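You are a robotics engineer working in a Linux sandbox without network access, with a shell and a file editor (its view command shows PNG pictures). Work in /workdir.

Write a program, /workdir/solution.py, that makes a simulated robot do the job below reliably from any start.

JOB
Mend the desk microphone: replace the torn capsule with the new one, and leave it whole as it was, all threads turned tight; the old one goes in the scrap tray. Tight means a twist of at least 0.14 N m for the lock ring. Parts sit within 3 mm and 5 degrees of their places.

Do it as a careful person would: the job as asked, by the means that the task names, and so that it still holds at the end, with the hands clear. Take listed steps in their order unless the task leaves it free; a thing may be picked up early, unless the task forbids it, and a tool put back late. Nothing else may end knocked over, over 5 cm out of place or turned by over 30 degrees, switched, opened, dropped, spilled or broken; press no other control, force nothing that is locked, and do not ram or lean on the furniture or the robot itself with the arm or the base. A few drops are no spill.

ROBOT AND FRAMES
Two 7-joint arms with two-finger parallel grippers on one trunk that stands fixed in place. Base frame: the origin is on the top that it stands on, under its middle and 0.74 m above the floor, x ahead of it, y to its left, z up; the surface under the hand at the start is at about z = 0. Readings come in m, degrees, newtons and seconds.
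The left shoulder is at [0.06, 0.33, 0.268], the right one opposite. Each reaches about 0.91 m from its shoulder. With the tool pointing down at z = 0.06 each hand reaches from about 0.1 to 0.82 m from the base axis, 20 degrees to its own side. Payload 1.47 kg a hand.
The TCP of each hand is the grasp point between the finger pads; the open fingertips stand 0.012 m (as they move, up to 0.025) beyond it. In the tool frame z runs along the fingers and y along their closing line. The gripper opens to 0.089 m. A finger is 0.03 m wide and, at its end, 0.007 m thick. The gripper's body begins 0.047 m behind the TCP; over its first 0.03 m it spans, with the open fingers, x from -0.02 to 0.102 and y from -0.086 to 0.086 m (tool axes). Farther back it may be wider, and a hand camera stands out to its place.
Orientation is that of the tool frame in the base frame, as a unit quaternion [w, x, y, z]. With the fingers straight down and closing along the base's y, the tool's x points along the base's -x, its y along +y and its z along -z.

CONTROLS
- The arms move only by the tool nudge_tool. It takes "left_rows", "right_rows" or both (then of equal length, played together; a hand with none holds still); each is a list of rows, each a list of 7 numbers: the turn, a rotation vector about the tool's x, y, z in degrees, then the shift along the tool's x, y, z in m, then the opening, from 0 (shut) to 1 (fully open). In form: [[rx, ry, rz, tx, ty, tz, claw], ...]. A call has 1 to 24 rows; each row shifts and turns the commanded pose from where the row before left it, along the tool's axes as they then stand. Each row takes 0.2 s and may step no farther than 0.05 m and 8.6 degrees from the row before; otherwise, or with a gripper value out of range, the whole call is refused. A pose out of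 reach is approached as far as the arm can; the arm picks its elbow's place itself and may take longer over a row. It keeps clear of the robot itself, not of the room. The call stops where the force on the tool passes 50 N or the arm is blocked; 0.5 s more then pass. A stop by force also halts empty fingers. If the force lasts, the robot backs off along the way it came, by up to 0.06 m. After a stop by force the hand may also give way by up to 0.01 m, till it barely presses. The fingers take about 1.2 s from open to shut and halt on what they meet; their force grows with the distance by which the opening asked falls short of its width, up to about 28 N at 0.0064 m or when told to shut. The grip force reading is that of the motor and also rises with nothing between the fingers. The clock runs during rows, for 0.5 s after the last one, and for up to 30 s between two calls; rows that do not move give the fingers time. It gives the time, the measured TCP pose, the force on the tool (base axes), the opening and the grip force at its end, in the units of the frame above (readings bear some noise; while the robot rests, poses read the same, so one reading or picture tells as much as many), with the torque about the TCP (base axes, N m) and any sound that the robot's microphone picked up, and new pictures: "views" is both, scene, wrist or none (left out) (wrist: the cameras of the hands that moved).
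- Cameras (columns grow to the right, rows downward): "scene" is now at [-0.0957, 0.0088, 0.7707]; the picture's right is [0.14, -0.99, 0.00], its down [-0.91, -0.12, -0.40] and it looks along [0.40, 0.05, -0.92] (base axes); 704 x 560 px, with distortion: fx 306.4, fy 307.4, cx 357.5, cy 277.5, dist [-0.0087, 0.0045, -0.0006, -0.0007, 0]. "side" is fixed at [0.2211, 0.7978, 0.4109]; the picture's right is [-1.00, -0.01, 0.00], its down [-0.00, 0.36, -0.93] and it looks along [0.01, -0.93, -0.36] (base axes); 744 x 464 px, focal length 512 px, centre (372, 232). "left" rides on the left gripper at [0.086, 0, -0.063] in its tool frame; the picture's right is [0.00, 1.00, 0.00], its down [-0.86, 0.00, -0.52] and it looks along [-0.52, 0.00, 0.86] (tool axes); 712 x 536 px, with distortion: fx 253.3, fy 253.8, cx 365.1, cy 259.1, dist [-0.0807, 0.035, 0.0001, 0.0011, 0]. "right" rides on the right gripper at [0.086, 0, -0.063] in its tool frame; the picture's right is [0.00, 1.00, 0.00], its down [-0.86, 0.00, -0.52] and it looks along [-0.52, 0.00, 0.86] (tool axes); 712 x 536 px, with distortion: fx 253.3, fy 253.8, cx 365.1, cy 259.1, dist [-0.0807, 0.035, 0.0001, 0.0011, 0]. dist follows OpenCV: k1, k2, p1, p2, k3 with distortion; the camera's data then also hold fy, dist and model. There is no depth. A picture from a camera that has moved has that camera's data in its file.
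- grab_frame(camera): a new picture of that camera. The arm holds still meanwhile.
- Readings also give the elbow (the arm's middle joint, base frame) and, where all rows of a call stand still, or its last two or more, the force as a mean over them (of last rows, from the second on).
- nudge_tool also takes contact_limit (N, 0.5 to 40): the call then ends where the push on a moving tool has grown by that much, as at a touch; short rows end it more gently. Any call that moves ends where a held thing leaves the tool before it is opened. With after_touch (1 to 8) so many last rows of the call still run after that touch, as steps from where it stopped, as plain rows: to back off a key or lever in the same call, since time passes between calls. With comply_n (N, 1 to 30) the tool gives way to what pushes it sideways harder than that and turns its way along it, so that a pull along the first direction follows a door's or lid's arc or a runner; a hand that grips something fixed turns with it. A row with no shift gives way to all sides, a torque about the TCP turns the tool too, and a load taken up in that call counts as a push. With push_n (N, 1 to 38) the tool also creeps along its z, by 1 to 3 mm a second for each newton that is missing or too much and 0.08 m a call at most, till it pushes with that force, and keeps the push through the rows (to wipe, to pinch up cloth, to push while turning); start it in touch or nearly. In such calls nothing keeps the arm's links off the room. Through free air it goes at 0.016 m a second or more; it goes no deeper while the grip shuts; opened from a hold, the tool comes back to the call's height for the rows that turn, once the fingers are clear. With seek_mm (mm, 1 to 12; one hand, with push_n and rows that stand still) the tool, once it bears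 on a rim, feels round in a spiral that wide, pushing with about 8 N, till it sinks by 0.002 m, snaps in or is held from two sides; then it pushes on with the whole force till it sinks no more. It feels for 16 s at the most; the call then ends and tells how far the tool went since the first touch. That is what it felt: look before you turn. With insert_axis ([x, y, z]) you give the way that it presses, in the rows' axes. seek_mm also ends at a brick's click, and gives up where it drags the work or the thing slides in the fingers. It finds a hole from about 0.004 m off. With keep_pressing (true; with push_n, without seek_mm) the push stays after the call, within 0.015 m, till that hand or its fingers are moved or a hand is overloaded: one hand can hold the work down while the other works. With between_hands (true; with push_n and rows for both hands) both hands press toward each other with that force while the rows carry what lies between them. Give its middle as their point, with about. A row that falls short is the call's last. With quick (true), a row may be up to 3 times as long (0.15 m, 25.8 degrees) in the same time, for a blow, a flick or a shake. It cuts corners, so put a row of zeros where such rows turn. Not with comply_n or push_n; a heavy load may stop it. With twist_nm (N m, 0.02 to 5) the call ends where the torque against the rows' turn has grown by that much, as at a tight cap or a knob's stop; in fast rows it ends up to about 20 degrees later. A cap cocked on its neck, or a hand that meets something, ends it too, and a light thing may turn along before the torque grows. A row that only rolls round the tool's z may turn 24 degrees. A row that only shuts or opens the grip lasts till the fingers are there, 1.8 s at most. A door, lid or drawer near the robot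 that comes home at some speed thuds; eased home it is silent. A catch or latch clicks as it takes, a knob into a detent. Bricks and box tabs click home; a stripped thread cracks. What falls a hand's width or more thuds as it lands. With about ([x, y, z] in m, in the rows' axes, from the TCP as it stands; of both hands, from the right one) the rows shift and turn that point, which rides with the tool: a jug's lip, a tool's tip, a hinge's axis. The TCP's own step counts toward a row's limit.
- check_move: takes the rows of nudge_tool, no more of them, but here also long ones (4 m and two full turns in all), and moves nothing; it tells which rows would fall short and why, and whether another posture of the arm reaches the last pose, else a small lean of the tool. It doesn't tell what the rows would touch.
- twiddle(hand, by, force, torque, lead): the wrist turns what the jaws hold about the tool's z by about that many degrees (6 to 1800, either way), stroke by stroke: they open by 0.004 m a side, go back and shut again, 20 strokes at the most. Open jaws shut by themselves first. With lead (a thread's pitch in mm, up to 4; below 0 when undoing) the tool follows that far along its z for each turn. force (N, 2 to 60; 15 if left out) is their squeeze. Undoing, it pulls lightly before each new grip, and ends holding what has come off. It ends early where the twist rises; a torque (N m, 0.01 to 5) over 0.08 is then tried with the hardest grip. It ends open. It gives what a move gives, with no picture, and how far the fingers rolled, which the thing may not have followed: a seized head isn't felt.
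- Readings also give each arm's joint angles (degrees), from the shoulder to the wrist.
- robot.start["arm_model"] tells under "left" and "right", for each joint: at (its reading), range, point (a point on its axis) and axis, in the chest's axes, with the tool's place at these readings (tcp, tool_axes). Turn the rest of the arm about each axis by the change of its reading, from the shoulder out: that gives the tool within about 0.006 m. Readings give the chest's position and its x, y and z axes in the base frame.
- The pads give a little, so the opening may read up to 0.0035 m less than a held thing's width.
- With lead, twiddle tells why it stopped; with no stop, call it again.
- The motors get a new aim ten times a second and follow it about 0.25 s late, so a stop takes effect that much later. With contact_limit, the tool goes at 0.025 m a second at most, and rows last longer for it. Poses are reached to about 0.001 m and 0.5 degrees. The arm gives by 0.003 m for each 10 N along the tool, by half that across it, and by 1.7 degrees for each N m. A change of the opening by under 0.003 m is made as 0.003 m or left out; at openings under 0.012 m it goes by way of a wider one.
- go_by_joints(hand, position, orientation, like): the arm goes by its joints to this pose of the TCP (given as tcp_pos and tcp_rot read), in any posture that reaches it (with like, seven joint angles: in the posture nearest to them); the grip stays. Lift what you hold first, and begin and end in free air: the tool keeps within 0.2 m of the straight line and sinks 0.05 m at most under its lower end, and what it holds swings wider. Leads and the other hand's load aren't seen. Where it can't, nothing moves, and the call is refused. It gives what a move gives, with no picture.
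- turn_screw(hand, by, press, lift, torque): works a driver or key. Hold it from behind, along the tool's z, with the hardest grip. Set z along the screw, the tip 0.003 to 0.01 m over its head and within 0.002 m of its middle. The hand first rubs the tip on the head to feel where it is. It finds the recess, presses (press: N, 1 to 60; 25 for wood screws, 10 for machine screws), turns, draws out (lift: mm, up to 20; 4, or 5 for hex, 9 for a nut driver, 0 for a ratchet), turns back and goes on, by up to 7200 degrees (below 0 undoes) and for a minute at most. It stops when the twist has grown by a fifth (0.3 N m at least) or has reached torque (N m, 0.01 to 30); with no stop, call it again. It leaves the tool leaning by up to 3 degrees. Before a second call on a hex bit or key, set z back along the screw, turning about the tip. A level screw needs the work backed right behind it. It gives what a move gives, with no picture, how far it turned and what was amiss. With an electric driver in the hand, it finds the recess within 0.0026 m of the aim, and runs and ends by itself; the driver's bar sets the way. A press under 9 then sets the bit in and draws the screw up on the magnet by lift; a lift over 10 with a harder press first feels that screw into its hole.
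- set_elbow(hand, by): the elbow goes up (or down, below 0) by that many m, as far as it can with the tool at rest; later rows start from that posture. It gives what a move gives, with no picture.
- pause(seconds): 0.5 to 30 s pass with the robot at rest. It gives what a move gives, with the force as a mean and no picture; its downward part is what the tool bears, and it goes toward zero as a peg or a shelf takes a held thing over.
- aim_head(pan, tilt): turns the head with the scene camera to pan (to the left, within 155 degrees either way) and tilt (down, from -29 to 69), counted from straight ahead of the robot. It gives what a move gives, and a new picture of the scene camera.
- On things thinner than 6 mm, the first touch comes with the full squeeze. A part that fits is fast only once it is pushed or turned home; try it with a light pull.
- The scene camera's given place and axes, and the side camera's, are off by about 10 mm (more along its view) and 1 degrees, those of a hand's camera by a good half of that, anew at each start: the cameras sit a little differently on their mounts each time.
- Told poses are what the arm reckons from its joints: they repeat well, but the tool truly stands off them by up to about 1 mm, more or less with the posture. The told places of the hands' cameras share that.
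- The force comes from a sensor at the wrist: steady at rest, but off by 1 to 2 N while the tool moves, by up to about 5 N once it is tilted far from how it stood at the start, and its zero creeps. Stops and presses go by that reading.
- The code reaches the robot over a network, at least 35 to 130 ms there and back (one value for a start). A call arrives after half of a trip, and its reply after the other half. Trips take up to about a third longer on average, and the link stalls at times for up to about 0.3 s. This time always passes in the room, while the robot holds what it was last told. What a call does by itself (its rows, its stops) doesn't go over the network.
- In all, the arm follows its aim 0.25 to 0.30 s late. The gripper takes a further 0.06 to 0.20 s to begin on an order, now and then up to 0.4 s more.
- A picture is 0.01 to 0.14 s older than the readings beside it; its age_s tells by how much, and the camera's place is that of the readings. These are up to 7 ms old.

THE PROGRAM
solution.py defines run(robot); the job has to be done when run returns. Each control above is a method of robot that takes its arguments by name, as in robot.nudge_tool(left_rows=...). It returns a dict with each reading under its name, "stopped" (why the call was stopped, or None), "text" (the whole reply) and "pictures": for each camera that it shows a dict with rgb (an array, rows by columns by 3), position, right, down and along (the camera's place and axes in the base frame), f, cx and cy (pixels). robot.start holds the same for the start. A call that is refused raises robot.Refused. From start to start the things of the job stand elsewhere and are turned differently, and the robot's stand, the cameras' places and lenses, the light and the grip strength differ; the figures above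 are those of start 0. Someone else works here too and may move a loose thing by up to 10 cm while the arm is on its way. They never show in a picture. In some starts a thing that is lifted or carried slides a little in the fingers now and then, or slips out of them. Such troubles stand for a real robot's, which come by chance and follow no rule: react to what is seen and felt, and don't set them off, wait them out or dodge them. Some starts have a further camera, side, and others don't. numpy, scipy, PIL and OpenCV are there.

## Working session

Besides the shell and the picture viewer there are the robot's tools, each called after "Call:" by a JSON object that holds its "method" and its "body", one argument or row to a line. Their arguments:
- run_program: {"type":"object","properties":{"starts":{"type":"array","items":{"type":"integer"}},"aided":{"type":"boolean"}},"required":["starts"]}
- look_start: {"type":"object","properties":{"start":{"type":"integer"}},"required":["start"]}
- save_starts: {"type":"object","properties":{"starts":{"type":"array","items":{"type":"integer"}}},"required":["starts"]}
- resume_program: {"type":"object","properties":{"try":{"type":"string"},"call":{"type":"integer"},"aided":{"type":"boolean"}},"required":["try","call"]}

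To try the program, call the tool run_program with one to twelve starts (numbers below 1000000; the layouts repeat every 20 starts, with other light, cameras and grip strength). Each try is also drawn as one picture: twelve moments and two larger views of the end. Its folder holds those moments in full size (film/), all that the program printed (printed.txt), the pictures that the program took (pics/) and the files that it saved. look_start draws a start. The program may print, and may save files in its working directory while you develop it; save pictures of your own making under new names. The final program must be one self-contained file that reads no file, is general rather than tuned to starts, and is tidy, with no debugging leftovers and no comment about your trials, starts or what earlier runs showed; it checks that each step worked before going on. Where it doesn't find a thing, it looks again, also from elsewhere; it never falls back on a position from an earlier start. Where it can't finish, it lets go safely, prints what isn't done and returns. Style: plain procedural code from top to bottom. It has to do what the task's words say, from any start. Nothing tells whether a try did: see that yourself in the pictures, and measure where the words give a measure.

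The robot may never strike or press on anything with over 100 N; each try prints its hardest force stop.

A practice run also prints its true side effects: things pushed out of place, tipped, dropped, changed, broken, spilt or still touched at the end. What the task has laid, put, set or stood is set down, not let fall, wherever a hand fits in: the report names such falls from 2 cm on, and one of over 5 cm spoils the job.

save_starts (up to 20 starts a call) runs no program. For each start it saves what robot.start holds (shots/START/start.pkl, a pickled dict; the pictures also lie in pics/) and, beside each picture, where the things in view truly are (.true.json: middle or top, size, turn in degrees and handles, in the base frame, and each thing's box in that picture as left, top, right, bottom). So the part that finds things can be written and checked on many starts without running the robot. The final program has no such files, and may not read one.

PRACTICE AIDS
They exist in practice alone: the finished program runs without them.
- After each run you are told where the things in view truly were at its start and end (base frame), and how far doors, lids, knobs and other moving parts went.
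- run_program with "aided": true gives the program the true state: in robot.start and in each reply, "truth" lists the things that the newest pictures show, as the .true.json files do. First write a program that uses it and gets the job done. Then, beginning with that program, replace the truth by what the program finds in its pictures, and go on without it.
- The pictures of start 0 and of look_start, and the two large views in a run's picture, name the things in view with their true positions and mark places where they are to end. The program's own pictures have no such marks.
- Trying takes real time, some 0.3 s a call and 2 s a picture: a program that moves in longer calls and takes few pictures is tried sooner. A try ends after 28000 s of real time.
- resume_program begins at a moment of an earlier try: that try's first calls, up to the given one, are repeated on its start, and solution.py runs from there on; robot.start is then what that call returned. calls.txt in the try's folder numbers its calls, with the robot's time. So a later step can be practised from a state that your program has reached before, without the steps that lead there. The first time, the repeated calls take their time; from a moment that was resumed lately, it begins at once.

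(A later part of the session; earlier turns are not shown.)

```bash
cd /workdir && sed -n 520,1000p main.py
```

```text
def sample(image, pixels):
    pixels = np.atleast_3d(pixels.T).T.astype(np.float32)
    return cv2.remap(image, pixels[..., 0], pixels[..., 1], cv2.INTER_LINEAR).squeeze()


def outline(view, points):
    return cv2.convexHull(project(view, points).astype(np.float32))[:, 0]


def before_camera(view, points):
    """The part of a convex solid that lies before the camera."""
    depth = (points - view['position']) @ view['axes'][2] - 0.01
    front, back = points[depth > 0, None], points[depth <= 0]
    share = depth[depth > 0, None] / (depth[depth > 0, None] - depth[depth <= 0])
    return np.hstack([front, front + share[..., None] * (back - front)]).reshape(-1, 3)


def hide(shown, view, point_sets):
    """A copy of the map of what is in plain view, with these solids blanked."""
    shown = shown.copy()
    for points in point_sets:
        points = before_camera(view, points)
        if len(points):
            cv2.fillConvexPoly(shown, outline(view, points).round().astype(np.int32), 0)
    return shown


def table_grid(centre, reach, cell):
    x, y = (np.arange(middle - half, middle + half, cell) for middle, half in zip(centre, np.broadcast_to(reach, 2)))
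    return np.stack(np.meshgrid(x, y, [0.0], indexing='ij'), axis=-1)[:, :, 0]


def ramp(value, low, high):
    return np.clip((value - low) / (high - low), 0, 1)


def likenesses(rgb, table):
    """How much each pixel looks like each material. Colour ratios to the table's cancel shadows and casts."""
    tone = np.log(rgb + 8) - np.log(table + 8)
    light, red, yellow = tone.mean(axis=2), tone[..., 0] - tone[..., 1], tone[..., 1] - tone[..., 2]
    window = np.ones((9, 9), np.uint8)
    texture = cv2.morphologyEx(light, cv2.MORPH_CLOSE, window) - cv2.morphologyEx(light, cv2.MORPH_OPEN, window)
    mesh = np.sqrt(ramp(texture, 0.1, 0.6) * ramp(yellow, 0.08, -0.12))
    no_shadow = 0.35 + 0.65 * np.maximum(ramp(yellow, 0.08, 0.2), ramp(red, 0, -0.06))
    dark = ramp(rgb.sum(axis=2) / table.sum(), 1.3, 0) * ramp(red, 0.5, 0.25)
    return dict(dark=dark, steel=np.maximum(dark, 0.8 * ramp(yellow + red, -0.05, -0.3)),
                pale=ramp(yellow, 0, -0.14) * ramp(light, -1.0, -0.5),
                mesh=mesh, wires=cv2.morphologyEx(mesh, cv2.MORPH_CLOSE, window, iterations=3),
                red=ramp(red, 0.2, 0.7) * ramp(yellow, 0.35, 0.15),
                orange=ramp(red, 0.15, 0.6) * ramp(yellow, 0.05, 0.3),
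                gold=ramp(yellow, 0.08, 0.6) * ramp(red, 0.6, 0.4),
                olive=ramp(light, -0.1, -0.9) * ramp(yellow, -0.12, 0.03) * ramp(red, 0.6, 0.3) * no_shadow)


def remount(view, mount):
    """The view with its camera turned and shifted on its mount."""
    return dict(view, position=view['position'] + mount[3:] @ view['axes'],
                axes=Rotation.from_rotvec(mount[:3]).as_matrix() @ view['axes'])


def take_view(camera):
    """A picture free of distortion: its camera, what is in plain view, and the likeness maps."""
    picture = bot['robot'].grab_frame(camera=camera)['pictures'][camera]
    view = dict(position=np.array(picture['position']), f=np.array([picture['f'], picture.get('fy', picture['f'])]),
                axes=np.array([picture[axis] for axis in ('right', 'down', 'along')]),
                centre=np.array([picture['cx'], picture['cy']]))
    view = remount(view, bot['mounts'].get(camera, np.zeros(6)))
    lens = np.vstack([np.c_[np.diag(view['f']), view['centre']], UP])
    rgb = cv2.undistort(picture['rgb'].astype(np.float32), lens, np.array(picture.get('dist', np.zeros(5))))
    shown = np.pad(np.ones(np.subtract(rgb.shape[:2], 8), np.float32), 4)
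    view['shown'] = hide(shown, view, robot_solids() + (hand_solids() if camera in SIDE else upper_arm_solids()))
    rgb = cv2.GaussianBlur(rgb, (0, 0), 0.7)
    below = at_height(pose()[0], 0) if camera in SIDE else np.array([0.22, 0, 0])
    pixels = project(view, table_grid(below, 0.15, 0.006)).reshape(-1, 2)
    bare = sample(others_hidden(view, None), pixels) > 0.9
    view.update(likenesses(rgb, np.median(sample(rgb, pixels)[bare], axis=0)))
    return view


def others_hidden(view, name, floor=0):
    """What is in plain view once the other known things are blanked, as far as they rise over this floor."""
    known = [solids(known, thing) for known, thing in things.items()
             if known != name and not thing.get('lost') and (known, floor) != (TRAY, TRAY_FLOOR)]
    return hide(view['shown'], view, [points for parts in known for _, points in parts if points[:, 2].max() > floor])


def contrast(view, name, thing, band):
    """How much more a thing's outlines have its looks just inside them than just outside: sum and mean."""
    total = length = whole = 0
    in_front = []
    for look, points in solids(name, thing):
        corners = outline(view, points)
        sides = np.roll(corners, -1, axis=0) - corners
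        lengths = np.linalg.norm(sides, axis=1) + 1e-6
        normals = sides[:, ::-1] * [1, -1] / lengths[:, None]
        if look:
            ends = np.cumsum(lengths)
            along = (np.arange(120) + 0.5) * ends[-1] / 120
            side = np.searchsorted(ends, along)
            on = corners[side] + sides[side] * (1 - (ends[side] - along) / lengths[side])[:, None]
            weight = np.full(120, ends[-1] / 120)
            for front_normals, front_offsets in in_front:
                weight *= ramp((on @ front_normals.T - front_offsets).max(axis=1), 0, band)
            across = on + np.array([-1, -0.5, 0.5, 1])[:, None, None] * band * normals[side]
            whole += weight.sum()
            weight *= sample(view['shown'], across).min(axis=0)
            total += weight @ (np.array([0.5, 0.5, -0.5, -0.5]) @ sample(view[look], across))
            length += weight.sum()
        in_front.append((normals, (normals * corners).sum(axis=1)))
    return total, total / max(length, 0.6 * whole, 1)


def refine(view, name, thing, step, finest, directions=((1, 0, 0), (0, 1, 0))):
    """Shift and turn a thing, by ever smaller steps, until its outlines lie on the edges in the picture."""
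    radius = max(np.abs(points[:, :2]).max() for _, points in SHAPES[name]) + 0.005
    pixel = np.linalg.norm(thing['pos'] - view['position']) / view['f'][0]
    changes = [(sign * np.array(direction), 0) for direction in directions for sign in (-1, 1)]
    changes += [(0, np.degrees(sign / radius)) for sign in (-1, 1) if not is_round(name, thing)]
    while step > finest * pixel:
        band = max(1.5, 2 * step / pixel)
        best = contrast(view, name, thing, band)[0]
        for _ in range(10):
            before = thing
            for shift, turn in changes:
                tried = dict(thing, pos=thing['pos'] + step * shift, yaw=thing['yaw'] + step * turn)
                score = contrast(view, name, tried, band)[0]
                if score > best:
                    thing, best = tried, score
            if thing is before:
                break
        step /= 2
    return thing


def first_guesses(view, name, rest, centre, reach):
    """Poses at the few places where the picture, seen from above, has a patch like a thing; and its size."""
    plain = thing_at(np.zeros(3), 0, rest)
    look, points = max((solid for solid in solids(name, plain) if solid[0]), key=lambda solid: np.ptp(solid[1], axis=0).sum())
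    middle, radius = points.mean(axis=0), np.ptp(points[:, :2], axis=0).mean() / 2
    cell = max(0.002, radius / 10)
    grid = table_grid(centre, reach + radius, cell) + centre[2] * UP
    above = sample(view[look] * view['shown'], project(view, grid + middle[2] * UP))
    patch = cv2.GaussianBlur(above, (0, 0), 0.6 * radius / cell) - 0.7 * cv2.GaussianBlur(above, (0, 0), radius / cell)
    patch[np.any(np.abs(grid - WORK_MIDDLE)[..., :2] > WORK_REACH, axis=2)] = -1
    guesses = []
    for _ in range(4):
        place = grid[np.unravel_index(patch.argmax(), patch.shape)]
        patch[np.linalg.norm(grid - place, axis=2) < 1.2 * radius] = -1
        guesses += [thing_at(place - middle[0] * heading(yaw) - middle[1] * heading(yaw + 90), yaw, rest)
                    for yaw in range(0, 360, 360 if is_round(name, plain) else 30)]
    return guesses, radius


def best_fit(view, name, rest, centre, reach):
    """The pose in which a thing that rests so fits the picture best, and its contrast there."""
    guesses, radius = first_guesses(view, name, rest, centre, reach)
    pixel = np.linalg.norm(guesses[0]['pos'] - view['position']) / view['f'][0]

    def score(thing, band=max(2.0, 0.1 * radius / pixel)):
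        return contrast(view, name, thing, band)

    guesses.sort(key=lambda guess: -score(guess, 0.5 * radius / pixel)[0])
    best = max((refine(view, name, guess, 0.25 * radius, 0.4) for guess in guesses[:8]), key=score)
    best = refine(view, name, best, 0.5 * pixel, 0.05)
    return best, score(best)


def floors(name, centre, reach):
    """Where near a place a thing may rest: on the table; a capsule also on the microphone's base or in the tray."""
    raised = [at_height(things[bearer]['pos'], height) for bearer, height in ((MIC, BASE_TOP), (TRAY, TRAY_FLOOR))
              if name == TORN or name == NEW and name in bot['fallen']]
    return [(at_height(centre, 0), reach)] + [(pos, 0.058) for pos in raised if (abs(pos - centre)[:2] < reach).all()]


def find(view, name, centre=WORK_MIDDLE, reach=WORK_REACH):
    """Where a thing is within reach of a place, or None if the picture does not show it clearly."""
    fits = []
    for floor, room in floors(name, centre, reach):
        plain = dict(view, shown=others_hidden(view, name, floor[2]))
        for rest in PARTS.get(name, {}).get('rests', [STANDING]):
            thing, (total, clearness) = best_fit(plain, name, rest, floor, room)
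            if clearness > CLEAR_ENOUGH[name] and (floor[2] == 0 or np.linalg.norm(thing['pos'] - floor) < room):
                fits.append((total * clearness ** 2, dict(thing, score=clearness)))
            if name == GRILLE and clearness > CLEAR_GRILLE_TOP:
                break
    return max(fits, key=lambda fit: fit[0])[1] if fits else None


def measure(name):
    """Find a thing anew with the hand camera. Of poses that look alike it keeps the nearest to its last."""
    before = things[name]
    thing = find(take_view(bot['hand']), name, before['pos'], 0.12)
    if thing is None:
        raise lost(name, 'the %s is not to be seen' % name)
    if is_round(name, thing):
        thing.update(yaw=before['yaw'], rest=STANDING if is_tipped(before) else before['rest'])
    elif thing['rest'] == STANDING or name not in CAPSULES:
        thing['yaw'] += 180 * round((before['yaw'] - thing['yaw']) / 180)
    things[name] = thing


def measure_blade():
    """Find how the contact blade is turned; by the capsule that sits on it, if there is one."""
    name = stack[0] if stack else BLADE
    view = take_view(bot['hand'])
    seat = at_height(things[MIC]['pos'], PARTS[NEW]['seat'])
    fits = [refine(view, name, thing_at(seat, yaw), 0.001, 0.05) for yaw in range(0, 180, 15)]
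    things[MIC]['yaw'] = max(fits, key=lambda fit: contrast(view, name, fit, 1.5))['yaw']


def sight_base():
    """A view of the microphone's base, and where that is in the camera's axes; its size tells how far."""
    view = take_view(bot['hand'])
    view['shown'] = others_hidden(view, MIC)
    base = best_fit(view, MIC, STANDING, things[MIC]['pos'], 0.12)[0]
    ray = (base['pos'] - view['position']) / np.linalg.norm(base['pos'] - view['position'])
    fits = [refine(view, MIC, dict(base, pos=base['pos'] + farther * ray), 0.002, 0.2)
            for farther in np.arange(-0.04, 0.041, 0.004)]
    base = max(fits, key=lambda fit: contrast(view, MIC, fit, 1.5)[1])
    base = refine(view, MIC, base, 0.0005, 0.02, [(1, 0, 0), (0, 1, 0), 3 * ray])
    if contrast(view, MIC, base, 4.0)[1] < CLEAR_ENOUGH[MIC]:
        raise lost(MIC, 'the microphone is not to be seen')
    return view, view['axes'] @ (base['pos'] - view['position'])


def misfit(unknown, sightings):
    """How far a mount and a place of the microphone are from explaining the sightings, in likely errors."""
    errors = [unknown[:6] / [0.01, 0.01, 0.01, 0.004, 0.004, 0.01]]
    for view, seen in sightings:
        view = remount(view, unknown[:6])
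        due = view['axes'] @ (at_height(unknown[6:], 0) - view['position'])
        errors.append(np.r_[(seen[:2] * due[2] / seen[2] - due[:2]) / 0.0004, (seen[2] - due[2]) / 0.003])
    return np.concatenate(errors)


def calibrate():
    """Find how the hand camera sits on its mount, by looking at the microphone from three sides and two heights."""
    hand, sightings = bot['hand'], []
    middle = yaws_for(hand, things[MIC]['pos'])[0]
    for turn, height in ((-120, HIGH), (-120, HOVER), (0, HOVER), (0, HIGH), (120, HIGH), (120, HOVER)):
        fly_over(things[MIC]['pos'], height, [middle + turn + more for more in (0, -25, 25, -50, 50)])
        view, seen = sight_base()
        shift = at_height(view['position'] + seen @ view['axes'] - things[MIC]['pos'], 0)
        head_error = not bot['mounts'] and not sightings and np.linalg.norm(shift) < 0.05
        if not sightings:
            for thing in things.values() if head_error else [things[MIC]]:
                thing['pos'] = thing['pos'] + shift
        sightings.append((view, seen))
    solved = least_squares(misfit, np.r_[np.zeros(6), things[MIC]['pos'][:2]], x_scale=0.01, args=(sightings,))
    if np.abs(solved.fun[6:]).max() > 3:
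        raise Trouble('the views of the microphone do not agree')
    bot['mounts'][hand] = solved.x[:6]
    things[MIC]['pos'] = at_height(solved.x[6:], 0)


def views_from_the_head():
    for hand in (bot['hand'], other(bot['hand']), bot['hand']):
        raise_arm(hand)
    bot['working'] = None
    for pan in (0, 35, -35):
        act('aim_head', pan=pan, tilt=66)
        yield take_view('scene')


def views_from_the_hand(place, height=HIGH):
    for turn in (0, 120, -120):
        with suppress(Trouble):
            middle = yaws_for(bot['hand'], place)[0]
            fly_over(place, height, [middle + turn + more for more in (0, -25, 25)])
            yield take_view(bot['hand'])


def views_of_the_table():
    """Ever more views of the whole table: from the head, then from both hands."""
    yield from views_from_the_head()
    for hand in (other(bot['hand']), bot['hand']):
        take_over(hand)
        yield from views_from_the_hand(np.array([0.25, 0.1 * SIDE[hand], 0]))


def survey(_):
    """Find all that is on the table, the large things first."""
    for view in views_of_the_table():
        for name in (LEAFLET, MIC, TRAY, NEW):
            thing = things.get(name) or find(view, name)
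            if thing:
                things[name] = thing
        if len(things) == 4:
            break
    for name in (MIC, TRAY, NEW):
        if name not in things:
            raise Trouble('the %s is nowhere to be seen' % name)
    things[MIC]['yaw'] = None


def finds(name, last):
    """What looks like a thing, ever farther from its last place; but not where it was missed twice."""
    missed = bot['missed'].get(name, [])
    empty = [pos + cylinder(0.03, 0, 0.03) for pos in missed
             if sum(np.linalg.norm(pos - again) < 0.02 for again in missed) > 1]
    for views, centre, reach in ((views_from_the_hand(last, HOVER), last, 0.15),
                                 (views_from_the_hand(last), last, 0.3),
                                 (views_of_the_table(), WORK_MIDDLE, WORK_REACH)):
        for view in views:
            yield find(dict(view, shown=hide(view['shown'], view, empty)), name, centre, reach)


def search(name):
    """Look for a lost thing until a close look bears a find out. A part that is nowhere is on the microphone."""
    before = things[name]
    for thing in filter(None, finds(name, before['pos'])):
        things[name] = dict(thing, yaw=None) if name == MIC else thing
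        try:
            use(bot['hand'])
            return look_at(name)
        except Trouble:
            things[name] = before
    bot['missed'][name] = []
    if not may_be_on_microphone(name, before['pos']):
        raise Trouble('the %s is nowhere to be seen' % name)
    del things[name]
    stack.append(name)


def find_again(*names):
    for name in names:
        if name in things and things[name].get('lost'):
            search(name)


# ---------------------------------------------------------------- taking and putting down

def fly_over(pos, height=HOVER, yaws=None):
    """Take the hand at work to where its camera has a good view of a place on the table."""
    hand = bot['hand']
    outward = heading(bearing(pos - shoulder(hand)))
    views = ((at_height(pos + aside * outward, height), tool(yaw))
             for aside in (0, -0.06, 0.06, -0.12, 0.12) for yaw in yaws or yaws_for(hand, pos))
    view = easiest(views, lambda view: ease(hand, *view, height), enough=0.012)
    if view is None:
        raise Trouble('the %s hand finds no place to look from' % hand)
    travel(*view)


def look_at(name):
    fly_over(things[name]['pos'])
    measure(name)


def has_moved(before, now):
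    turn = ((now['yaw'] or 0) - (before['yaw'] or 0) + 180) % 360 - 180
    return np.linalg.norm(now['pos'] - before['pos']) > 0.015 or abs(turn) > 20 or now['rest'] != before['rest']


def wide_enough(width):
    return max(width, PARTS[NEW]['width']) + 0.02


def grip(name, thing, turn, lean=0):
    """How a hand, turned so far from a part on the table and leaning so, holds it: pose and width."""
    part, pos, crosswise = PARTS[name], thing['pos'], 45 < turn % 180 < 135
    width = part['width'] if crosswise or thing['rest'] == LYING else upright_width(name)
    low = part['hold'] - fingertip(width)
    if is_tipped(thing):
        low = 0.0015 if lean else max(0.002, part['width'] / 2 - 0.014)
        if crosswise:
            width, pos = part['height'], pos + (part['height'] / 2 - part['waist']) * heading(thing['yaw'])
    R = tool(thing['yaw'] + turn, lean)
    return pos + low * UP - R @ [0.015 * np.sign(lean), 0, fingertip(width)], R, width


def ways_to_hold(hand, name, thing, purpose):
    """The turns and leans in which a part can be taken: to fit it, to stand it up, or just to shift it.
    The plainest come first."""
    if purpose == ('stand up' if thing['rest'] == STANDING else 'fit'):
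        return []
    leans, step = {'fit': ((0,), 180), 'stand up': ((LEAN_TO_STAND_UP,), 360),
                   'shift': ((0, -25, 25, -45, 45), 30 if name in CAPSULES else 90)}[purpose]
    easy = [yaw - thing['yaw'] for yaw in yaws_for(hand, thing['pos'])]
    if is_round(name, thing):
        return [(turn, lean) for lean in leans for turn in [0] + easy]

    def awkwardness(way):
        turn, lean = way
        return abs(lean) + 30 * (turn % 90 > 0) + 5 * (45 < turn % 180 < 135) - np.cos(np.radians(turn - easy[0]))

    return sorted(((turn, lean) for lean in leans for turn in range(0, 360, step)), key=awkwardness)


def rate_grip(hand, name, p, R, width):
    return ease(hand, p, R, HOVER, but=name, opening=wide_enough(width))


def best_way(hand, name, thing, purpose):
    """The easiest turn and lean in which a hand takes a part for this purpose, and how easy that is."""
    def rate(way):
        return rate_grip(hand, name, *grip(name, thing, *way))

    way = easiest(ways_to_hold(hand, name, thing, purpose), rate)
    return way, rate(way) if way else -1


def close_on(width, any_way=False):
    """Shut the fingers. Gives 0 if they meet this width; else they open again, and it gives the difference."""
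    difference = jaws(0) - width
    if abs(difference) < 0.003 or any_way and width + difference > 0.006:
        return 0
    jaws(wide_enough(width))
    return difference


def note_held(name, foot, rest=STANDING, lean=0, twist=0):
    """Keep how the part is to be put down: its rest, the hand's lean, its turn to the hand, the point under it."""
    p, R = pose()
    anchor = R.T @ (foot - p) - tool(0, lean).T @ frame(name, thing_at(np.zeros(3), twist, rest))[1]
    bot['held'] = dict(name=name, anchor=anchor, width=float(reading('opening')), rest=rest, lean=lean, twist=twist)


def centre_ring(p, yaw):
    """Flat fingers centre the ring only along their closing line, so they first nip it across that line."""
    hand, width = bot['hand'], PARTS[RING]['width']
    turn = 90 if np.sin(np.radians(yaws_for(hand, p)[0] - yaw)) > 0 else -90
    if min(rate_grip(hand, RING, p, tool(yaw + share * turn), width) for share in (0.5, 1)) > 0.004:
        roll(-turn)
        jaws(0)
        jaws(wide_enough(width))
        move(p, tool(yaw))


def take_from_table(name, purpose):
    """Take a part by the easiest of its grips, after a close look that shows it still there."""
    hand, before = bot['hand'], things[name]
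    way = best_way(hand, name, before, purpose)[0]
    if way is None:
        raise lost(name, 'the %s hand cannot get at the %s' % (hand, name))
    yaw, lean = before['yaw'] + way[0], way[1]
    jaws(wide_enough(grip(name, before, *way)[2]))
    close_view = (at_height(before['pos'], top_of(name, before) + 0.065), tool(yaw))
    if ease(hand, *close_view, HOVER, opening=reading('opening')) > 0.004:
        travel(*close_view)
        measure(name)
    else:
        look_at(name)
    thing = things[name]
    if has_moved(before, thing):
        raise Trouble('the %s is not where it was' % name)
    p, R, width = grip(name, thing, *way)
    if lean or np.linalg.norm((p - pose()[0])[:2]) > 0.02:
        travel(p + 0.07 * UP, R)
    move(p + top_of(name, thing) * UP, R)
    if move(p, R, contact_limit=4) and pose()[0][2] > p[2] + 0.005:
        raise lost(name, 'the fingers met something over the %s' % name)
    if (name, purpose) == (RING, 'fit'):
        centre_ring(p, yaw)
    if close_on(width, any_way=name in CAPSULES and purpose == 'shift'):
        raise lost(name, 'the fingers did not close on the %s' % name)
    foot, (tip, spin) = frame(name, thing)[1], thing['rest']
    if purpose == 'stand up':
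        note_held(name, foot, LYING if tip > 90 else STANDING, lean + min(tip, 90), spin)
    else:
        note_held(name, foot, thing['rest'], lean, -way[0])
    del things[name]
    move(p + 0.05 * UP)


def as_put_down(held, p, R):
    return thing_at(at_height(p + R @ held['anchor'], 0), yaw_of(R) + held['twist'], held['rest'])


def put_down(p, R, gap=0.024):
    """Lower the held part until it bears at about this pose, open the fingers by the gap and draw them up."""
    held = bot['held']
    travel(p + 0.06 * UP, R)
    move(p + 0.035 * UP, R)
    for limit in (2, 4):
        if move(p - 0.012 * UP, R, step=0.01, contact_limit=limit) and pose()[0][2] < p[2] + 0.003:
            break
    bot['held'] = None
    things[held['name']] = as_put_down(held, p, R)
```

```bash
cd /workdir && sed -n 1000,1450p main.py
```

```text
    things[held['name']] = as_put_down(held, p, R)
    jaws(held['width'] + gap)
    rise(PARTS[held['name']]['height'] + 0.065)


def set_aside(taker, purpose):
    """Put the held part on a bare place of the table from which the hand named can go on with it."""
    hand, held = bot['hand'], bot['held']

    def rate(target):
        rating = rate_grip(hand, held['name'], *target, held['width'])
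        if rating < 0.004:
            return -1
        return min(rating, best_way(taker, held['name'], as_put_down(held, *target), purpose)[1])

    turned = ((spot, tool(yaw, held['lean'])) for spot in bare_spots(hand, at_height(pose()[0], 0))[:80]
              for yaw in yaws_for(hand, spot, 50)[:5])
    target = easiest(((spot - R @ held['anchor'], R) for spot, R in turned), rate)
    if target is None:
        raise Trouble('no room for the %s' % held['name'])
    put_down(*target)


def set_aside_for_fitting():
    if bot['held']['rest'] == STANDING:
        set_aside(bot['fitter'], 'fit')
    else:
        set_aside(bot['hand'], 'stand up')


def make_ready(name):
    """See to it that a part stands where the fitting hand can take it from above."""
    for _ in range(5):
        if best_way(bot['fitter'], name, things[name], 'fit')[1] > 0.006:
            return
        plans = [(hand, purpose) for purpose in ('stand up', 'shift') for hand in (bot['hand'], other(bot['hand']))]
        plan = easiest(plans, lambda plan: best_way(plan[0], name, things[name], plan[1])[1], enough=0.01)
        if plan is None:
            break
        use(plan[0])
        take_from_table(name, plan[1])
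        set_aside_for_fitting()
        look_at(name)
    raise lost(name, 'the %s cannot be brought to the hand' % name)


# ---------------------------------------------------------------- work on the microphone

def rate_at_microphone(hand, name, yaw):
    p = at_height(things[MIC]['pos'], PARTS[name]['seat'] + PARTS[name]['hold'])
    return rate_grip(hand, MIC, p, tool(yaw), upright_width(name))


def free_turn(hand):
    """The first and the last yaw of the longest stroke that a hand can make around the microphone."""
    middle = yaws_for(hand, things[MIC]['pos'])[0]
    best = run = []
    for yaw in middle + np.arange(-150, 151, 10):
        run = run + [yaw] if rate_at_microphone(hand, RING, yaw) > 0.001 else []
        best = max(best, run, key=len)
    return (best[0], best[-1]) if best else (middle, middle)


def choose_fitter():
    """Use the hand with the most room around the microphone; the right one if that has enough."""
    def room(hand):
        stroke = np.ptp(free_turn(hand))
        return min(stroke, 200), hand == 'right' if stroke else SIDE[hand] * things[MIC]['pos'][1] > 0

    for _ in range(2):
        bot['fitter'] = max(SIDE, key=room)
        use(bot['fitter'])
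        if room(bot['fitter'])[0] >= 25:
            return
    raise Trouble('no hand has room to work on the microphone')


def measure_microphone():
    before = things[MIC]
    measure(MIC)
    if has_moved(before, things[MIC]):
        things[MIC]['yaw'] = None
        raise Trouble('the microphone is not where it was')


def hover_over_microphone(name):
    """Bring the hand over the microphone, turned as this part needs it, and measure the microphone anew."""
    hand, before = bot['hand'], things[MIC]
    low, high = free_turn(hand)
    middle = (low + high) / 2
    yaws = [middle]
    if name in CAPSULES and before['yaw'] is not None:
        yaws = sorted((before['yaw'], before['yaw'] + 180), key=lambda option: -np.cos(np.radians(option - middle)))
    elif name in (SCREEN, GRILLE) and bot['held']:
        yaws = [bot['taken_at'].get(name, middle) - bot['held']['twist'], middle]
    yaw = easiest(yaws, lambda option: rate_at_microphone(hand, name, option), enough=0.012)
    if yaw is None or low == high:
        raise Trouble('the %s hand has no room at the microphone' % hand)
    travel(at_height(before['pos'], CARRY if bot['held'] else HOVER), tool(yaw))
    measure_microphone()
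    if name in CAPSULES:
        move(at_height(things[MIC]['pos'], CLOSE), tool(yaw))
        measure_blade()
        turn = (things[MIC]['yaw'] - yaw + 90) % 180 - 90
        if abs(turn) > 15:
            return hover_over_microphone(name)
        yaw += turn
    return tool(yaw)


def reach_for(name):
    """Bring the open fingers around a part that is on the microphone."""
    part = PARTS[name]
    jaws(wide_enough(part['width']))
    R = hover_over_microphone(name)
    p = at_height(things[MIC]['pos'], part['seat'] + part['hold'])
    move(at_height(p, CLOSE), R)
    if move(p, R, contact_limit=4) and pose()[0][2] > p[2] + 0.012:
        raise Trouble('the fingers met something over the %s' % name)


def close_on_microphone(name):
    """Grip a part on the microphone. If the fingers meet nothing, it or the microphone is elsewhere."""
    difference = close_on(upright_width(name))
    if difference < 0:
        rise(HOVER)
        measure_microphone()
        stack.remove(name)
        things[name] = thing_at(things[MIC]['pos'])
        raise lost(name, 'the %s is not on the microphone' % name)
    if difference > 0:
        raise Trouble('the fingers did not close on the %s' % name)


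def ring_holds():
    """Draw the gripped ring up by 4 mm. If its thread holds, the arm gives instead, at about 9 N."""
    before = reading('contact_force')[2]
    nudge([[0, 0, 0, 0, 0, -0.002]] * 2 + [[0] * 6] * 2)
    if before - reading('contact_force')[2] < 4.5:
        return False
    nudge([[0, 0, 0, 0, 0, 0.004]])
    return True


def turn_ring(degrees, **options):
    """Turn the gripped ring along its thread. That draws the hand round the true axis, which is noted."""
    before = pose()[0]
    stopped = roll(degrees, PITCH, **options)
    things[MIC]['pos'] = at_height((before + pose()[0]) / 2, 0)
    return stopped


def grip_ring(yaw):
    """Open the fingers, turn the hand to this yaw around the ring, and grip it again."""
    jaws(wide_enough(PARTS[RING]['width']))
    middle = yaws_for(bot['hand'], things[MIC]['pos'])[0]
    now = middle + (yaw_of(pose()[1]) - middle + 180) % 360 - 180
    if abs(now - yaw) > 1:
        roll(now - yaw)
    move(at_height(things[MIC]['pos'], PARTS[RING]['seat'] + PARTS[RING]['hold'] + THREAD_LENGTH / 2), tool(yaw))
    close_on_microphone(RING)


def unscrew():
    """Undo the ring stroke by stroke. The strokes are cut so that it comes free in the middle of one."""
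    low, high = free_turn(bot['hand'])
    whole = 360 * THREAD_LENGTH / PITCH
    count = np.ceil(whole / (high - low) - 0.5) + 0.5
    for stroke in range(int(count) + 3):
        grip_ring(low)
        if stroke == 0 and not ring_holds():
            return
        turn_ring(-whole / count)
        if not ring_holds():
            return
    raise Trouble('the lock ring does not come off')


def pull_capsule():
    """Pull with less than the microphone weighs. The grip has brought the blade in line with the hand."""
    things[MIC]['yaw'] = yaw_of(pose()[1])
    if nudge([[0, 0, 0, 0, 0, -0.001]] * 20, contact_limit=21):
        raise Trouble('the capsule does not come off')


def take_off(name):
    """Take a part off the microphone and lift it clear."""
    reach_for(name)
    if name == RING:
        unscrew()
    else:
        close_on_microphone(name)
    if name in CAPSULES:
        pull_capsule()
    note_held(name, pose()[0] - PARTS[name]['hold'] * UP)
    stack.remove(name)
    bot['taken_at'][name] = yaw_of(pose()[1])
    if move(at_height(pose()[0], CARRY), contact_limit=10):
        raise Trouble('the %s is caught on the microphone' % name)


def feel_way_in(seated):
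    """While the TCP is over this height, feel round for the way down, for as long as that gains depth."""
    for _ in range(4):
        height = pose()[0][2]
        if height < seated + 0.002:
            return
        stay(3, push_n=7, seek_mm=4)
        if pose()[0][2] > height - 0.0015:
            stay(4, push_n=1, comply_n=1)
            return


def press_home():
    """Push the capsule onto its blade, harder each time, until it snaps in; then try it with a pull."""
    for force in (12, 20, 28, 34, 38):
        if bot['snapped']:
            break
        stay(12, push_n=force, comply_n=2)
    stay(8, push_n=1, comply_n=1)
    if not nudge([[0, 0, 0, 0, 0, -0.0005]] * 10, contact_limit=2.5):
        raise Trouble('the new capsule has not gone home')


def put_on(name):
    """Lower the held part onto its seat and let go. It may hang a little lower in the fingers than it was taken."""
    R = hover_over_microphone(name)
    seat = PARTS[name]['seat'] + {RING: THREAD_LENGTH, NEW: 0.002}.get(name, 0)
    p = at_height(things[MIC]['pos'], seat) - R @ bot['held']['anchor']
    bot['snapped'] = False
    move(at_height(p, pose()[0][2] - 0.005), R)
    move(p - 0.008 * UP, R, contact_limit=2)
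    feel_way_in(p[2])
    if name in (SCREEN, GRILLE) and name in bot['fallen'] and pose()[0][2] > p[2] + 0.035:
        bot['held']['rest'] = UPSIDE_DOWN
        raise Trouble('the %s is upside down' % name)
    if pose()[0][2] > p[2] + (0.004 if name == NEW else 0.012):
        raise Trouble('the %s does not go onto its seat' % name)
    if name == NEW:
        press_home()
    bot['held'] = None
    stack.append(name)
    jaws(wide_enough(PARTS[name]['width']))


def is_seated(name):
    """Feel with the shut fingertips whether the part's top is at its proper height."""
    top = PARTS[name]['seat'] + PARTS[name]['height'] + fingertip(0)
    move(at_height(things[MIC]['pos'], top + 0.02))
    jaws(0)
    move(at_height(things[MIC]['pos'], top - 0.006), step=0.003, contact_limit=2)
    return abs(pose()[0][2] - top) < 0.0025


def tighten():
    """Run the ring down its thread, then draw it up in small steps until the twist is right."""
    low, high = free_turn(bot['hand'])
    caught = False
    for _ in range(int(720 * THREAD_LENGTH / PITCH / (high - low)) + 1):
        grip_ring(high)
        if turn_ring(high - low, step=12, twist_nm=0.12):
            break
        caught = caught or ring_holds()
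        if not caught:
            feel_way_in(0)
    grip_ring(high)
    for _ in range(20):
        roll(2)
        if reading('wrist_torque')[2] >= TIGHT:
            jaws(wide_enough(PARTS[RING]['width']))
            return
    raise Trouble('the lock ring does not get tight')


# ---------------------------------------------------------------- the steps of the job

def lift_hands(_):
    """Take both hands straight up over all that may be on the table, then out of the head camera's view."""
    for hand in sorted(SIDE, key=lambda hand: -SIDE[hand] * bot['reply'][hand + '_tcp_pos'][1]):
        bot['hand'] = hand
        rise(0.42)
        swing(READY)


def prepare(name):
    find_again(MIC, name)
    choose_fitter()
    with suppress(Trouble):
        look_at(name)
    make_ready(name)


def remove(name):
    find_again(MIC, name)
    if name in stack:
        choose_fitter()
        take_off(name)
    if bot['held'] and name != TORN:
        set_aside_for_fitting()


def tray_pose(hand, anchor, lean=0):
    """The easiest pose that sets a held part on the tray's floor, as it stood if possible."""
    pos = at_height(things[TRAY]['pos'], TRAY_FLOOR)
    poses = ((pos - tool(yaw, lean + more) @ anchor, tool(yaw, lean + more))
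             for more in (0, -20, 20, -35, 35) for yaw in yaws_for(hand, pos))
    return easiest(poses, lambda option: ease(hand, *option, 0.12, but=TRAY, opening=0.04), enough=0.012)


def in_tray(name):
    if name not in things:
        return False
    return bool((np.abs(tool(things[TRAY]['yaw']).T @ (things[name]['pos'] - things[TRAY]['pos']))[:2]
                 < TRAY_SIZE[:2] / 2).all())


def tray_hand(name):
    """The hand that is to put a part in the tray: the one at work, unless it is far off or was held up there."""
    pos = things[TRAY]['pos']

    def drawbacks(hand):
        hold_ups = sum(who == hand and np.linalg.norm((p - pos)[:2]) < 0.2 for who, p, _ in bot['failed'])
        return (tray_pose(hand, [0, 0, PARTS[name]['hold']]) is None, hold_ups,
                np.linalg.norm(pos - shoulder(hand)) > 0.76, hand != bot['hand'])

    return min(SIDE, key=drawbacks)


def take_with(hand, name):
    """Get a part into this hand, by way of the other hand and the table if need be."""
    if not bot['held']:
        use(easiest((hand, other(hand)), lambda taker: best_way(taker, name, things[name], 'shift')[1], 0.004) or hand)
        take_from_table(name, 'shift')
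    if bot['hand'] != hand:
        set_aside(hand, 'shift')
        use(hand)
        take_from_table(name, 'shift')


def scrap(name):
    """Set a part down in the tray and see that it lies inside."""
    find_again(MIC, TRAY, name)
    if name in stack:
        remove(name)
    if in_tray(name):
        return
    take_with(tray_hand(name), name)
    look_at(TRAY)
    target = tray_pose(bot['hand'], bot['held']['anchor'], bot['held']['lean'])
    if target is None:
        raise held_up(things[TRAY]['pos'], pose()[1])
    put_down(*target, gap=0.01)
    look_at(TRAY)
    measure(name)
    if not in_tray(name):
        raise Trouble('the %s is not in the tray' % name)


def fit(name):
    """Put a part on the microphone and make sure that it sits as it should."""
    find_again(MIC, name)
    if name == NEW and name in stack:
        take_off(name)
        set_aside_for_fitting()
    if name not in stack:
        make_ready(name)
        choose_fitter()
        take_from_table(name, 'fit')
        put_on(name)
    elif name == RING:
        reach_for(name)
    else:
        hover_over_microphone(name)
    if name == RING:
        tighten()
    elif not is_seated(name):
        take_off(name)
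        raise Trouble('the %s did not sit right' % name)
    rise(HOVER)


STEPS = [(lift_hands, None, 'lift the hands'),
         (survey, None, 'find the things on the table'),
         (prepare, NEW, 'stand the new capsule up'),
         (remove, RING, 'unscrew the lock ring'),
         (remove, GRILLE, 'take off the grille'),
         (remove, SCREEN, 'take off the pop screen'),
         (remove, TORN, 'pull off the torn capsule'),
         (scrap, TORN, 'put the torn capsule in the scrap tray'),
         (fit, NEW, 'fit the new capsule'),
         (fit, SCREEN, 'put the pop screen back'),
         (fit, GRILLE, 'put the grille back'),
         (fit, RING, 'screw the lock ring tight')]


def draw_back():
    """Lift the hand clear, and put down what it holds."""
    if not bot['held']:
        jaws(float(reading('opening')) + 0.02)
    with suppress(Trouble):
        rise(CARRY)
    if bot['held']:
        set_aside(bot['hand'], 'shift')


def clear_hand(_):
    draw_back()
    raise_arm(bot['hand'])


def attempt(step, name, words):
    """Do a step; after a trouble, draw back and try again. Tells whether it got done."""
    for tries in range(7):
        try:
            if tries or bot['held'] and bot['held']['name'] != name:
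                draw_back()
            if tries > 1:
                raise_arm(bot['hand'])
            step(name)
            return True
        except (Trouble, bot['robot'].Refused) as trouble:
            print('Could not %s yet: %s.' % (words, trouble))
    return False


def begin(robot):
    """Note how things stand at the start, and read the arms' geometry."""
    start = robot.start
    bot.update(robot=robot, reply=start, arms={}, mounts={}, claw=dict.fromkeys(SIDE, 1.0), hand='right',
               working=None, held=None, snapped=False, failed=[], missed={}, fallen=set(), taken_at={})
    things.clear()
    stack[:] = [TORN, SCREEN, GRILLE, RING]
    for hand in SIDE:
        arm = bot['arms'][hand] = {key: np.array(value, float) for key, value in start['arm_model'][hand].items()}
        arm['point'] += start['chest position']
        arm['tcp'] += start['chest position']


def run(robot):
    """Do the steps in their order. Only the scrapping can wait: if it fails, it gets another turn at the end."""
    begin(robot)
    to_do = list(STEPS)
    while to_do:
        if attempt(*to_do[0]):
            del to_do[0]
        elif to_do[0][0] is scrap and len(to_do) > 1:
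            to_do.append(to_do.pop(0))
        else:
            break
    attempt(clear_hand, None, 'take the hand clear')
    print('Not done: %s.' % '; '.join(words for _, _, words in to_do) if to_do else 'The microphone is mended.')
```

Call:
{"method": "run_program", "body": {
  "starts": [208,228,248,207,214,212,204,210,194,200,206,219],
  "aided": true
}}

```text
start 208: the program ran to its end; ended at 671 s after 400 calls; force stops 0; side effects: none; picture: runs/044_start208/film.png
truly, at the start (base frame, m): microphone body middle [0.074, 0.164, 0.053], turned -137.0 degrees; mesh grille middle [0.074, 0.164, 0.119], turned -137.0 degrees; new capsule middle [0.136, -0.003, 0.007], turned -58.0 degrees; lock ring middle [0.074, 0.164, 0.085], turned -137.0 degrees; scrap tray top [0.225, 0.43, 0.003], turned -90.0 degrees; microphone leaflet middle [0.471, 0.047, 0.133], turned -99.0 degrees; scrap tray middle [0.225, 0.43, 0.013], turned -90.0 degrees; silica gel box middle [0.295, 0.77, 0.03], turned -99.0 degrees
truly, at the end (base frame, m): microphone body middle [0.074, 0.163, 0.053], turned -135.0 degrees; pop screen middle [0.073, 0.163, 0.117], turned -134.0 degrees; mesh grille middle [0.073, 0.163, 0.119], turned 35.0 degrees; new capsule middle [0.074, 0.163, 0.117], turned 45.0 degrees; lock ring middle [0.074, 0.163, 0.085], turned -132.0 degrees; torn capsule middle [0.227, 0.429, 0.023], turned 31.0 degrees; scrap tray top [0.225, 0.43, 0.003], turned -90.0 degrees
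Could not screw the lock ring tight yet: the lock ring does not go onto its seat.
The microphone is mended.
END calls 400 clock 671 cpu 28

start 228: the program ran to its end; ended at 752 s after 405 calls; force stops 0; side effects: none; picture: runs/044_start228/film.png
truly, at the start (base frame, m): microphone body middle [0.074, 0.164, 0.053], turned -137.0 degrees; mesh grille middle [0.074, 0.164, 0.119], turned -137.0 degrees; new capsule middle [0.136, -0.003, 0.007], turned -58.0 degrees; lock ring middle [0.074, 0.164, 0.085], turned -137.0 degrees; scrap tray top [0.225, 0.43, 0.003], turned -90.0 degrees; microphone leaflet middle [0.471, 0.047, 0.133], turned -99.0 degrees; scrap tray middle [0.225, 0.43, 0.013], turned -90.0 degrees; silica gel box middle [0.295, 0.77, 0.03], turned -99.0 degrees
truly, at the end (base frame, m): microphone body middle [0.074, 0.162, 0.053], turned -137.0 degrees; pop screen middle [0.074, 0.162, 0.117], turned -123.0 degrees; mesh grille middle [0.074, 0.162, 0.119], turned -120.0 degrees; new capsule middle [0.074, 0.162, 0.117], turned 42.0 degrees; lock ring middle [0.074, 0.162, 0.085], turned -115.0 degrees; torn capsule middle [0.222, 0.43, 0.023], turned -148.0 degrees; scrap tray top [0.225, 0.43, 0.003], turned -90.0 degrees
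Could not screw the lock ring tight yet: the lock ring does not go onto its seat.
The microphone is mended.
END calls 405 clock 752 cpu 28

start 248: the program ran to its end; ended at 747 s after 439 calls; force stops 0; side effects: none; picture: runs/044_start248/film.png
truly, at the start (base frame, m): microphone body middle [0.074, 0.164, 0.053], turned -137.0 degrees; mesh grille middle [0.074, 0.164, 0.119], turned -137.0 degrees; new capsule middle [0.136, -0.003, 0.007], turned -58.0 degrees; lock ring middle [0.074, 0.164, 0.085], turned -137.0 degrees; scrap tray top [0.225, 0.43, 0.003], turned -90.0 degrees; microphone leaflet middle [0.471, 0.047, 0.133], turned -99.0 degrees; scrap tray middle [0.225, 0.43, 0.013], turned -90.0 degrees
truly, at the end (base frame, m): microphone body middle [0.075, 0.162, 0.053], turned -140.0 degrees; pop screen middle [0.075, 0.162, 0.117], turned -124.0 degrees; mesh grille middle [0.196, 0.096, 0.033], turned -62.0 degrees; new capsule middle [0.075, 0.162, 0.117], turned -139.0 degrees; lock ring middle [0.075, 0.162, 0.085], turned -167.0 degrees; torn capsule middle [0.221, 0.43, 0.023], turned 32.0 degrees; scrap tray top [0.225, 0.43, 0.003], turned -90.0 degrees
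Could not screw the lock ring tight yet: the lock ring does not go onto its seat.
Could not screw the lock ring tight yet: the lock ring does not go onto its seat.
The microphone is mended.
END calls 439 clock 747 cpu 31

start 207: the program ran to its end; ended at 607 s after 347 calls; force stops 0; side effects: none; picture: runs/044_start207/film.png
truly, at the start (base frame, m): microphone body middle [0.269, 0.095, 0.053], turned -75.0 degrees; mesh grille middle [0.269, 0.095, 0.119], turned -75.0 degrees; new capsule middle [0.134, -0.192, 0.007], turned -175.0 degrees; lock ring middle [0.269, 0.095, 0.085], turned -75.0 degrees; scrap tray top [0.275, 0.38, 0.003], turned -90.0 degrees; microphone leaflet middle [0.484, 0.141, 0.133], turned -90.0 degrees; scrap tray middle [0.275, 0.38, 0.013], turned -90.0 degrees
truly, at the end (base frame, m): microphone body middle [0.268, 0.092, 0.053], turned -78.0 degrees; mesh grille middle [0.268, 0.092, 0.119], turned -79.0 degrees; new capsule middle [0.268, 0.092, 0.117], turned -75.0 degrees; lock ring middle [0.268, 0.092, 0.085], turned -37.0 degrees; torn capsule middle [0.274, 0.38, 0.023], turned -107.0 degrees; scrap tray top [0.276, 0.382, 0.003], turned -90.0 degrees
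Could not stand the new capsule up yet: the new capsule slipped out of the fingers.
Could not stand the new capsule up yet: the new capsule slipped out of the fingers.
The microphone is mended.
END calls 347 clock 607 cpu 31

start 214: the program ran to its end; ended at 476 s after 267 calls; force stops 0; side effects: none; picture: runs/044_start214/film.png
truly, at the start (base frame, m): microphone body middle [0.142, 0.117, 0.053], turned -60.0 degrees; mesh grille middle [0.142, 0.117, 0.119], turned -60.0 degrees; new capsule middle [0.381, -0.06, 0.007], turned 1.0 degrees; lock ring middle [0.142, 0.117, 0.085], turned -60.0 degrees; scrap tray top [0.225, 0.38, 0.003], turned -90.0 degrees; microphone leaflet middle [0.448, 0.246, 0.133], turned -108.0 degrees; scrap tray middle [0.225, 0.38, 0.013], turned -90.0 degrees
truly, at the end (base frame, m): microphone body middle [0.142, 0.116, 0.053], turned -60.0 degrees; mesh grille middle [0.142, 0.116, 0.119], turned -59.0 degrees; new capsule middle [0.142, 0.116, 0.117], turned -62.0 degrees; lock ring middle [0.142, 0.116, 0.085], turned -18.0 degrees; torn capsule middle [0.227, 0.381, 0.023], turned -103.0 degrees; scrap tray top [0.226, 0.383, 0.003], turned -90.0 degrees
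MISSEEN new capsule err -6.0 -8.3 yaw 2.2  score 0.74 truth [0.381, -0.06, 0.007] tilt 92
The microphone is mended.
END calls 267 clock 476 cpu 20

start 212: the program ran to its end; ended at 657 s after 410 calls; force stops 0; side effects: none; picture: runs/044_start212/film.png
truly, at the start (base frame, m): microphone body middle [0.052, 0.168, 0.053], turned -72.0 degrees; mesh grille middle [0.052, 0.168, 0.119], turned -72.0 degrees; new capsule middle [0.274, 0.077, 0.007], turned -116.0 degrees; lock ring middle [0.052, 0.168, 0.085], turned -72.0 degrees; scrap tray top [0.283, 0.194, 0.003], turned 67.0 degrees; microphone leaflet middle [0.501, 0.093, 0.133], turned -94.0 degrees; scrap tray middle [0.283, 0.194, 0.013], turned 67.0 degrees
truly, at the end (base frame, m): microphone body middle [0.052, 0.164, 0.053], turned -74.0 degrees; mesh grille middle [0.052, 0.164, 0.119], turned -73.0 degrees; new capsule middle [0.052, 0.164, 0.117], turned -72.0 degrees; lock ring middle [0.052, 0.164, 0.085], turned -39.0 degrees; torn capsule middle [0.282, 0.195, 0.023], turned 67.0 degrees; scrap tray top [0.283, 0.195, 0.003], turned 67.0 degrees
The microphone is mended.
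END calls 410 clock 656 cpu 23

start 204: the program ran to its end; ended at 509 s after 271 calls; force stops 0; side effects: none; picture: runs/044_start204/film.png
truly, at the start (base frame, m): microphone body middle [0.196, -0.138, 0.053], turned -103.0 degrees; mesh grille middle [0.196, -0.138, 0.119], turned -103.0 degrees; new capsule middle [0.189, 0.084, 0.007], turned -43.0 degrees; lock ring middle [0.196, -0.138, 0.085], turned -103.0 degrees; scrap tray top [0.275, 0.18, 0.003], turned -90.0 degrees; microphone leaflet middle [0.55, -0.125, 0.133], turned -107.0 degrees; scrap tray middle [0.275, 0.18, 0.013], turned -90.0 degrees; lint free wipes box middle [0.345, -0.68, 0.03], turned -81.0 degrees
truly, at the end (base frame, m): microphone body middle [0.197, -0.136, 0.053], turned -102.0 degrees; mesh grille middle [0.196, -0.136, 0.119], turned -104.0 degrees; new capsule middle [0.197, -0.136, 0.117], turned -101.0 degrees; lock ring middle [0.197, -0.136, 0.085], turned -64.0 degrees; torn capsule middle [0.273, 0.181, 0.023], turned -125.0 degrees; scrap tray top [0.276, 0.18, 0.003], turned -90.0 degrees
The microphone is mended.
END calls 271 clock 509 cpu 21

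start 210: the program ran to its end; ended at 471 s after 267 calls; force stops 0; side effects: none; picture: runs/044_start210/film.png
truly, at the start (base frame, m): microphone body middle [0.135, -0.147, 0.053], turned -137.0 degrees; mesh grille middle [0.135, -0.147, 0.119], turned -137.0 degrees; new capsule middle [0.288, -0.053, 0.007], turned -36.0 degrees; lock ring middle [0.135, -0.147, 0.085], turned -137.0 degrees; scrap tray top [0.225, 0.23, 0.003], turned -90.0 degrees; microphone leaflet middle [0.46, 0.013, 0.133], turned -81.0 degrees; lint free wipes box middle [0.295, -0.63, 0.03], turned -81.0 degrees; scrap tray middle [0.225, 0.23, 0.013], turned -90.0 degrees
truly, at the end (base frame, m): microphone body middle [0.133, -0.146, 0.053], turned -139.0 degrees; mesh grille middle [0.133, -0.146, 0.119], turned -138.0 degrees; new capsule middle [0.133, -0.146, 0.117], turned -138.0 degrees; lock ring middle [0.133, -0.146, 0.085], turned -98.0 degrees; torn capsule middle [0.225, 0.23, 0.023], turned -62.0 degrees; scrap tray top [0.225, 0.23, 0.003], turned -90.0 degrees
The microphone is mended.
END calls 267 clock 471 cpu 20

start 194: the program ran to its end; ended at 506 s after 266 calls; force stops 0; side effects: none; picture: runs/044_start194/film.png
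truly, at the start (base frame, m): microphone body middle [0.142, 0.117, 0.053], turned -60.0 degrees; mesh grille middle [0.142, 0.117, 0.119], turned -60.0 degrees; new capsule middle [0.381, -0.06, 0.007], turned 1.0 degrees; lock ring middle [0.142, 0.117, 0.085], turned -60.0 degrees; scrap tray top [0.225, 0.38, 0.003], turned -90.0 degrees; microphone leaflet middle [0.448, 0.246, 0.133], turned -108.0 degrees; scrap tray middle [0.225, 0.38, 0.013], turned -90.0 degrees; silica gel box middle [0.295, 0.72, 0.03], turned -99.0 degrees
truly, at the end (base frame, m): microphone body middle [0.142, 0.115, 0.053], turned -62.0 degrees; mesh grille middle [0.142, 0.114, 0.119], turned -62.0 degrees; new capsule middle [0.142, 0.115, 0.117], turned 118.0 degrees; lock ring middle [0.142, 0.115, 0.085], turned -25.0 degrees; torn capsule middle [0.225, 0.378, 0.023], turned -103.0 degrees; scrap tray top [0.226, 0.383, 0.003], turned -90.0 degrees
MISSEEN new capsule err -16.4 -9.6 yaw 1.7  score 0.74 truth [0.381, -0.06, 0.007] tilt 92
The microphone is mended.
END calls 266 clock 506 cpu 21

start 200: the program ran to its end; ended at 502 s after 291 calls; force stops 0; side effects: none; picture: runs/044_start200/film.png
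truly, at the start (base frame, m): microphone body middle [0.206, 0.066, 0.053], turned -37.0 degrees; mesh grille middle [0.206, 0.066, 0.119], turned -37.0 degrees; new capsule middle [0.264, -0.273, 0.007], turned -11.0 degrees; lock ring middle [0.206, 0.066, 0.085], turned -37.0 degrees; scrap tray top [0.225, 0.28, 0.003], turned -90.0 degrees; microphone leaflet middle [0.447, 0.067, 0.133], turned -82.0 degrees; scrap tray middle [0.225, 0.28, 0.013], turned -90.0 degrees
truly, at the end (base frame, m): microphone body middle [0.206, 0.063, 0.053], turned -39.0 degrees; mesh grille middle [0.207, 0.063, 0.119], turned -36.0 degrees; new capsule middle [0.206, 0.063, 0.117], turned 143.0 degrees; lock ring middle [0.206, 0.063, 0.085], turned -1.0 degrees; torn capsule middle [0.227, 0.279, 0.023], turned -105.0 degrees; scrap tray top [0.225, 0.281, 0.003], turned -90.0 degrees
MISSEEN new capsule err -19.8 2.0 yaw -69.6  score 0.76 truth [0.264, -0.273, 0.007] tilt 92
Could not stand the new capsule up yet: the fingers did not close on the new capsule.
The microphone is mended.
END calls 291 clock 502 cpu 25

start 206: the program ran to its end; ended at 487 s after 276 calls; force stops 0; side effects: none; picture: runs/044_start206/film.png
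truly, at the start (base frame, m): microphone body middle [0.16, -0.041, 0.053], turned -61.0 degrees; mesh grille middle [0.16, -0.041, 0.119], turned -61.0 degrees; new capsule middle [0.216, -0.173, 0.007], turned -156.0 degrees; lock ring middle [0.16, -0.041, 0.085], turned -61.0 degrees; scrap tray top [0.225, 0.18, 0.003], turned -90.0 degrees; microphone leaflet middle [0.488, -0.167, 0.133], turned -73.0 degrees; scrap tray middle [0.225, 0.18, 0.013], turned -90.0 degrees
truly, at the end (base frame, m): microphone body middle [0.16, -0.042, 0.053], turned -62.0 degrees; mesh grille middle [0.16, -0.042, 0.119], turned -60.0 degrees; new capsule middle [0.16, -0.042, 0.117], turned 117.0 degrees; lock ring middle [0.16, -0.042, 0.085], turned -22.0 degrees; torn capsule middle [0.225, 0.178, 0.023], turned -108.0 degrees; scrap tray top [0.226, 0.181, 0.003], turned -90.0 degrees
MISSEEN new capsule err -5.6 27.3 yaw -76.1  score 0.78 truth [0.216, -0.173, 0.007] tilt 92
The microphone is mended.
END calls 276 clock 487 cpu 22

start 219: the program ran to its end; ended at 476 s after 269 calls; force stops 0; side effects: none; picture: runs/044_start219/film.png
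truly, at the start (base frame, m): microphone body middle [0.333, -0.053, 0.053], turned -79.0 degrees; mesh grille middle [0.333, -0.053, 0.119], turned -79.0 degrees; new capsule middle [0.078, -0.129, 0.007], turned -89.0 degrees; lock ring middle [0.333, -0.053, 0.085], turned -79.0 degrees; scrap tray top [0.225, 0.13, 0.003], turned -90.0 degrees; microphone leaflet middle [0.553, -0.093, 0.133], turned -93.0 degrees; scrap tray middle [0.225, 0.13, 0.013], turned -90.0 degrees
truly, at the end (base frame, m): microphone body middle [0.332, -0.056, 0.053], turned -81.0 degrees; mesh grille middle [0.332, -0.057, 0.119], turned -80.0 degrees; new capsule middle [0.332, -0.056, 0.117], turned -80.0 degrees; lock ring middle [0.332, -0.056, 0.085], turned -41.0 degrees; torn capsule middle [0.227, 0.13, 0.023], turned -110.0 degrees; scrap tray top [0.225, 0.131, 0.003], turned -90.0 degrees
The microphone is mended.
END calls 269 clock 476 cpu 23
```

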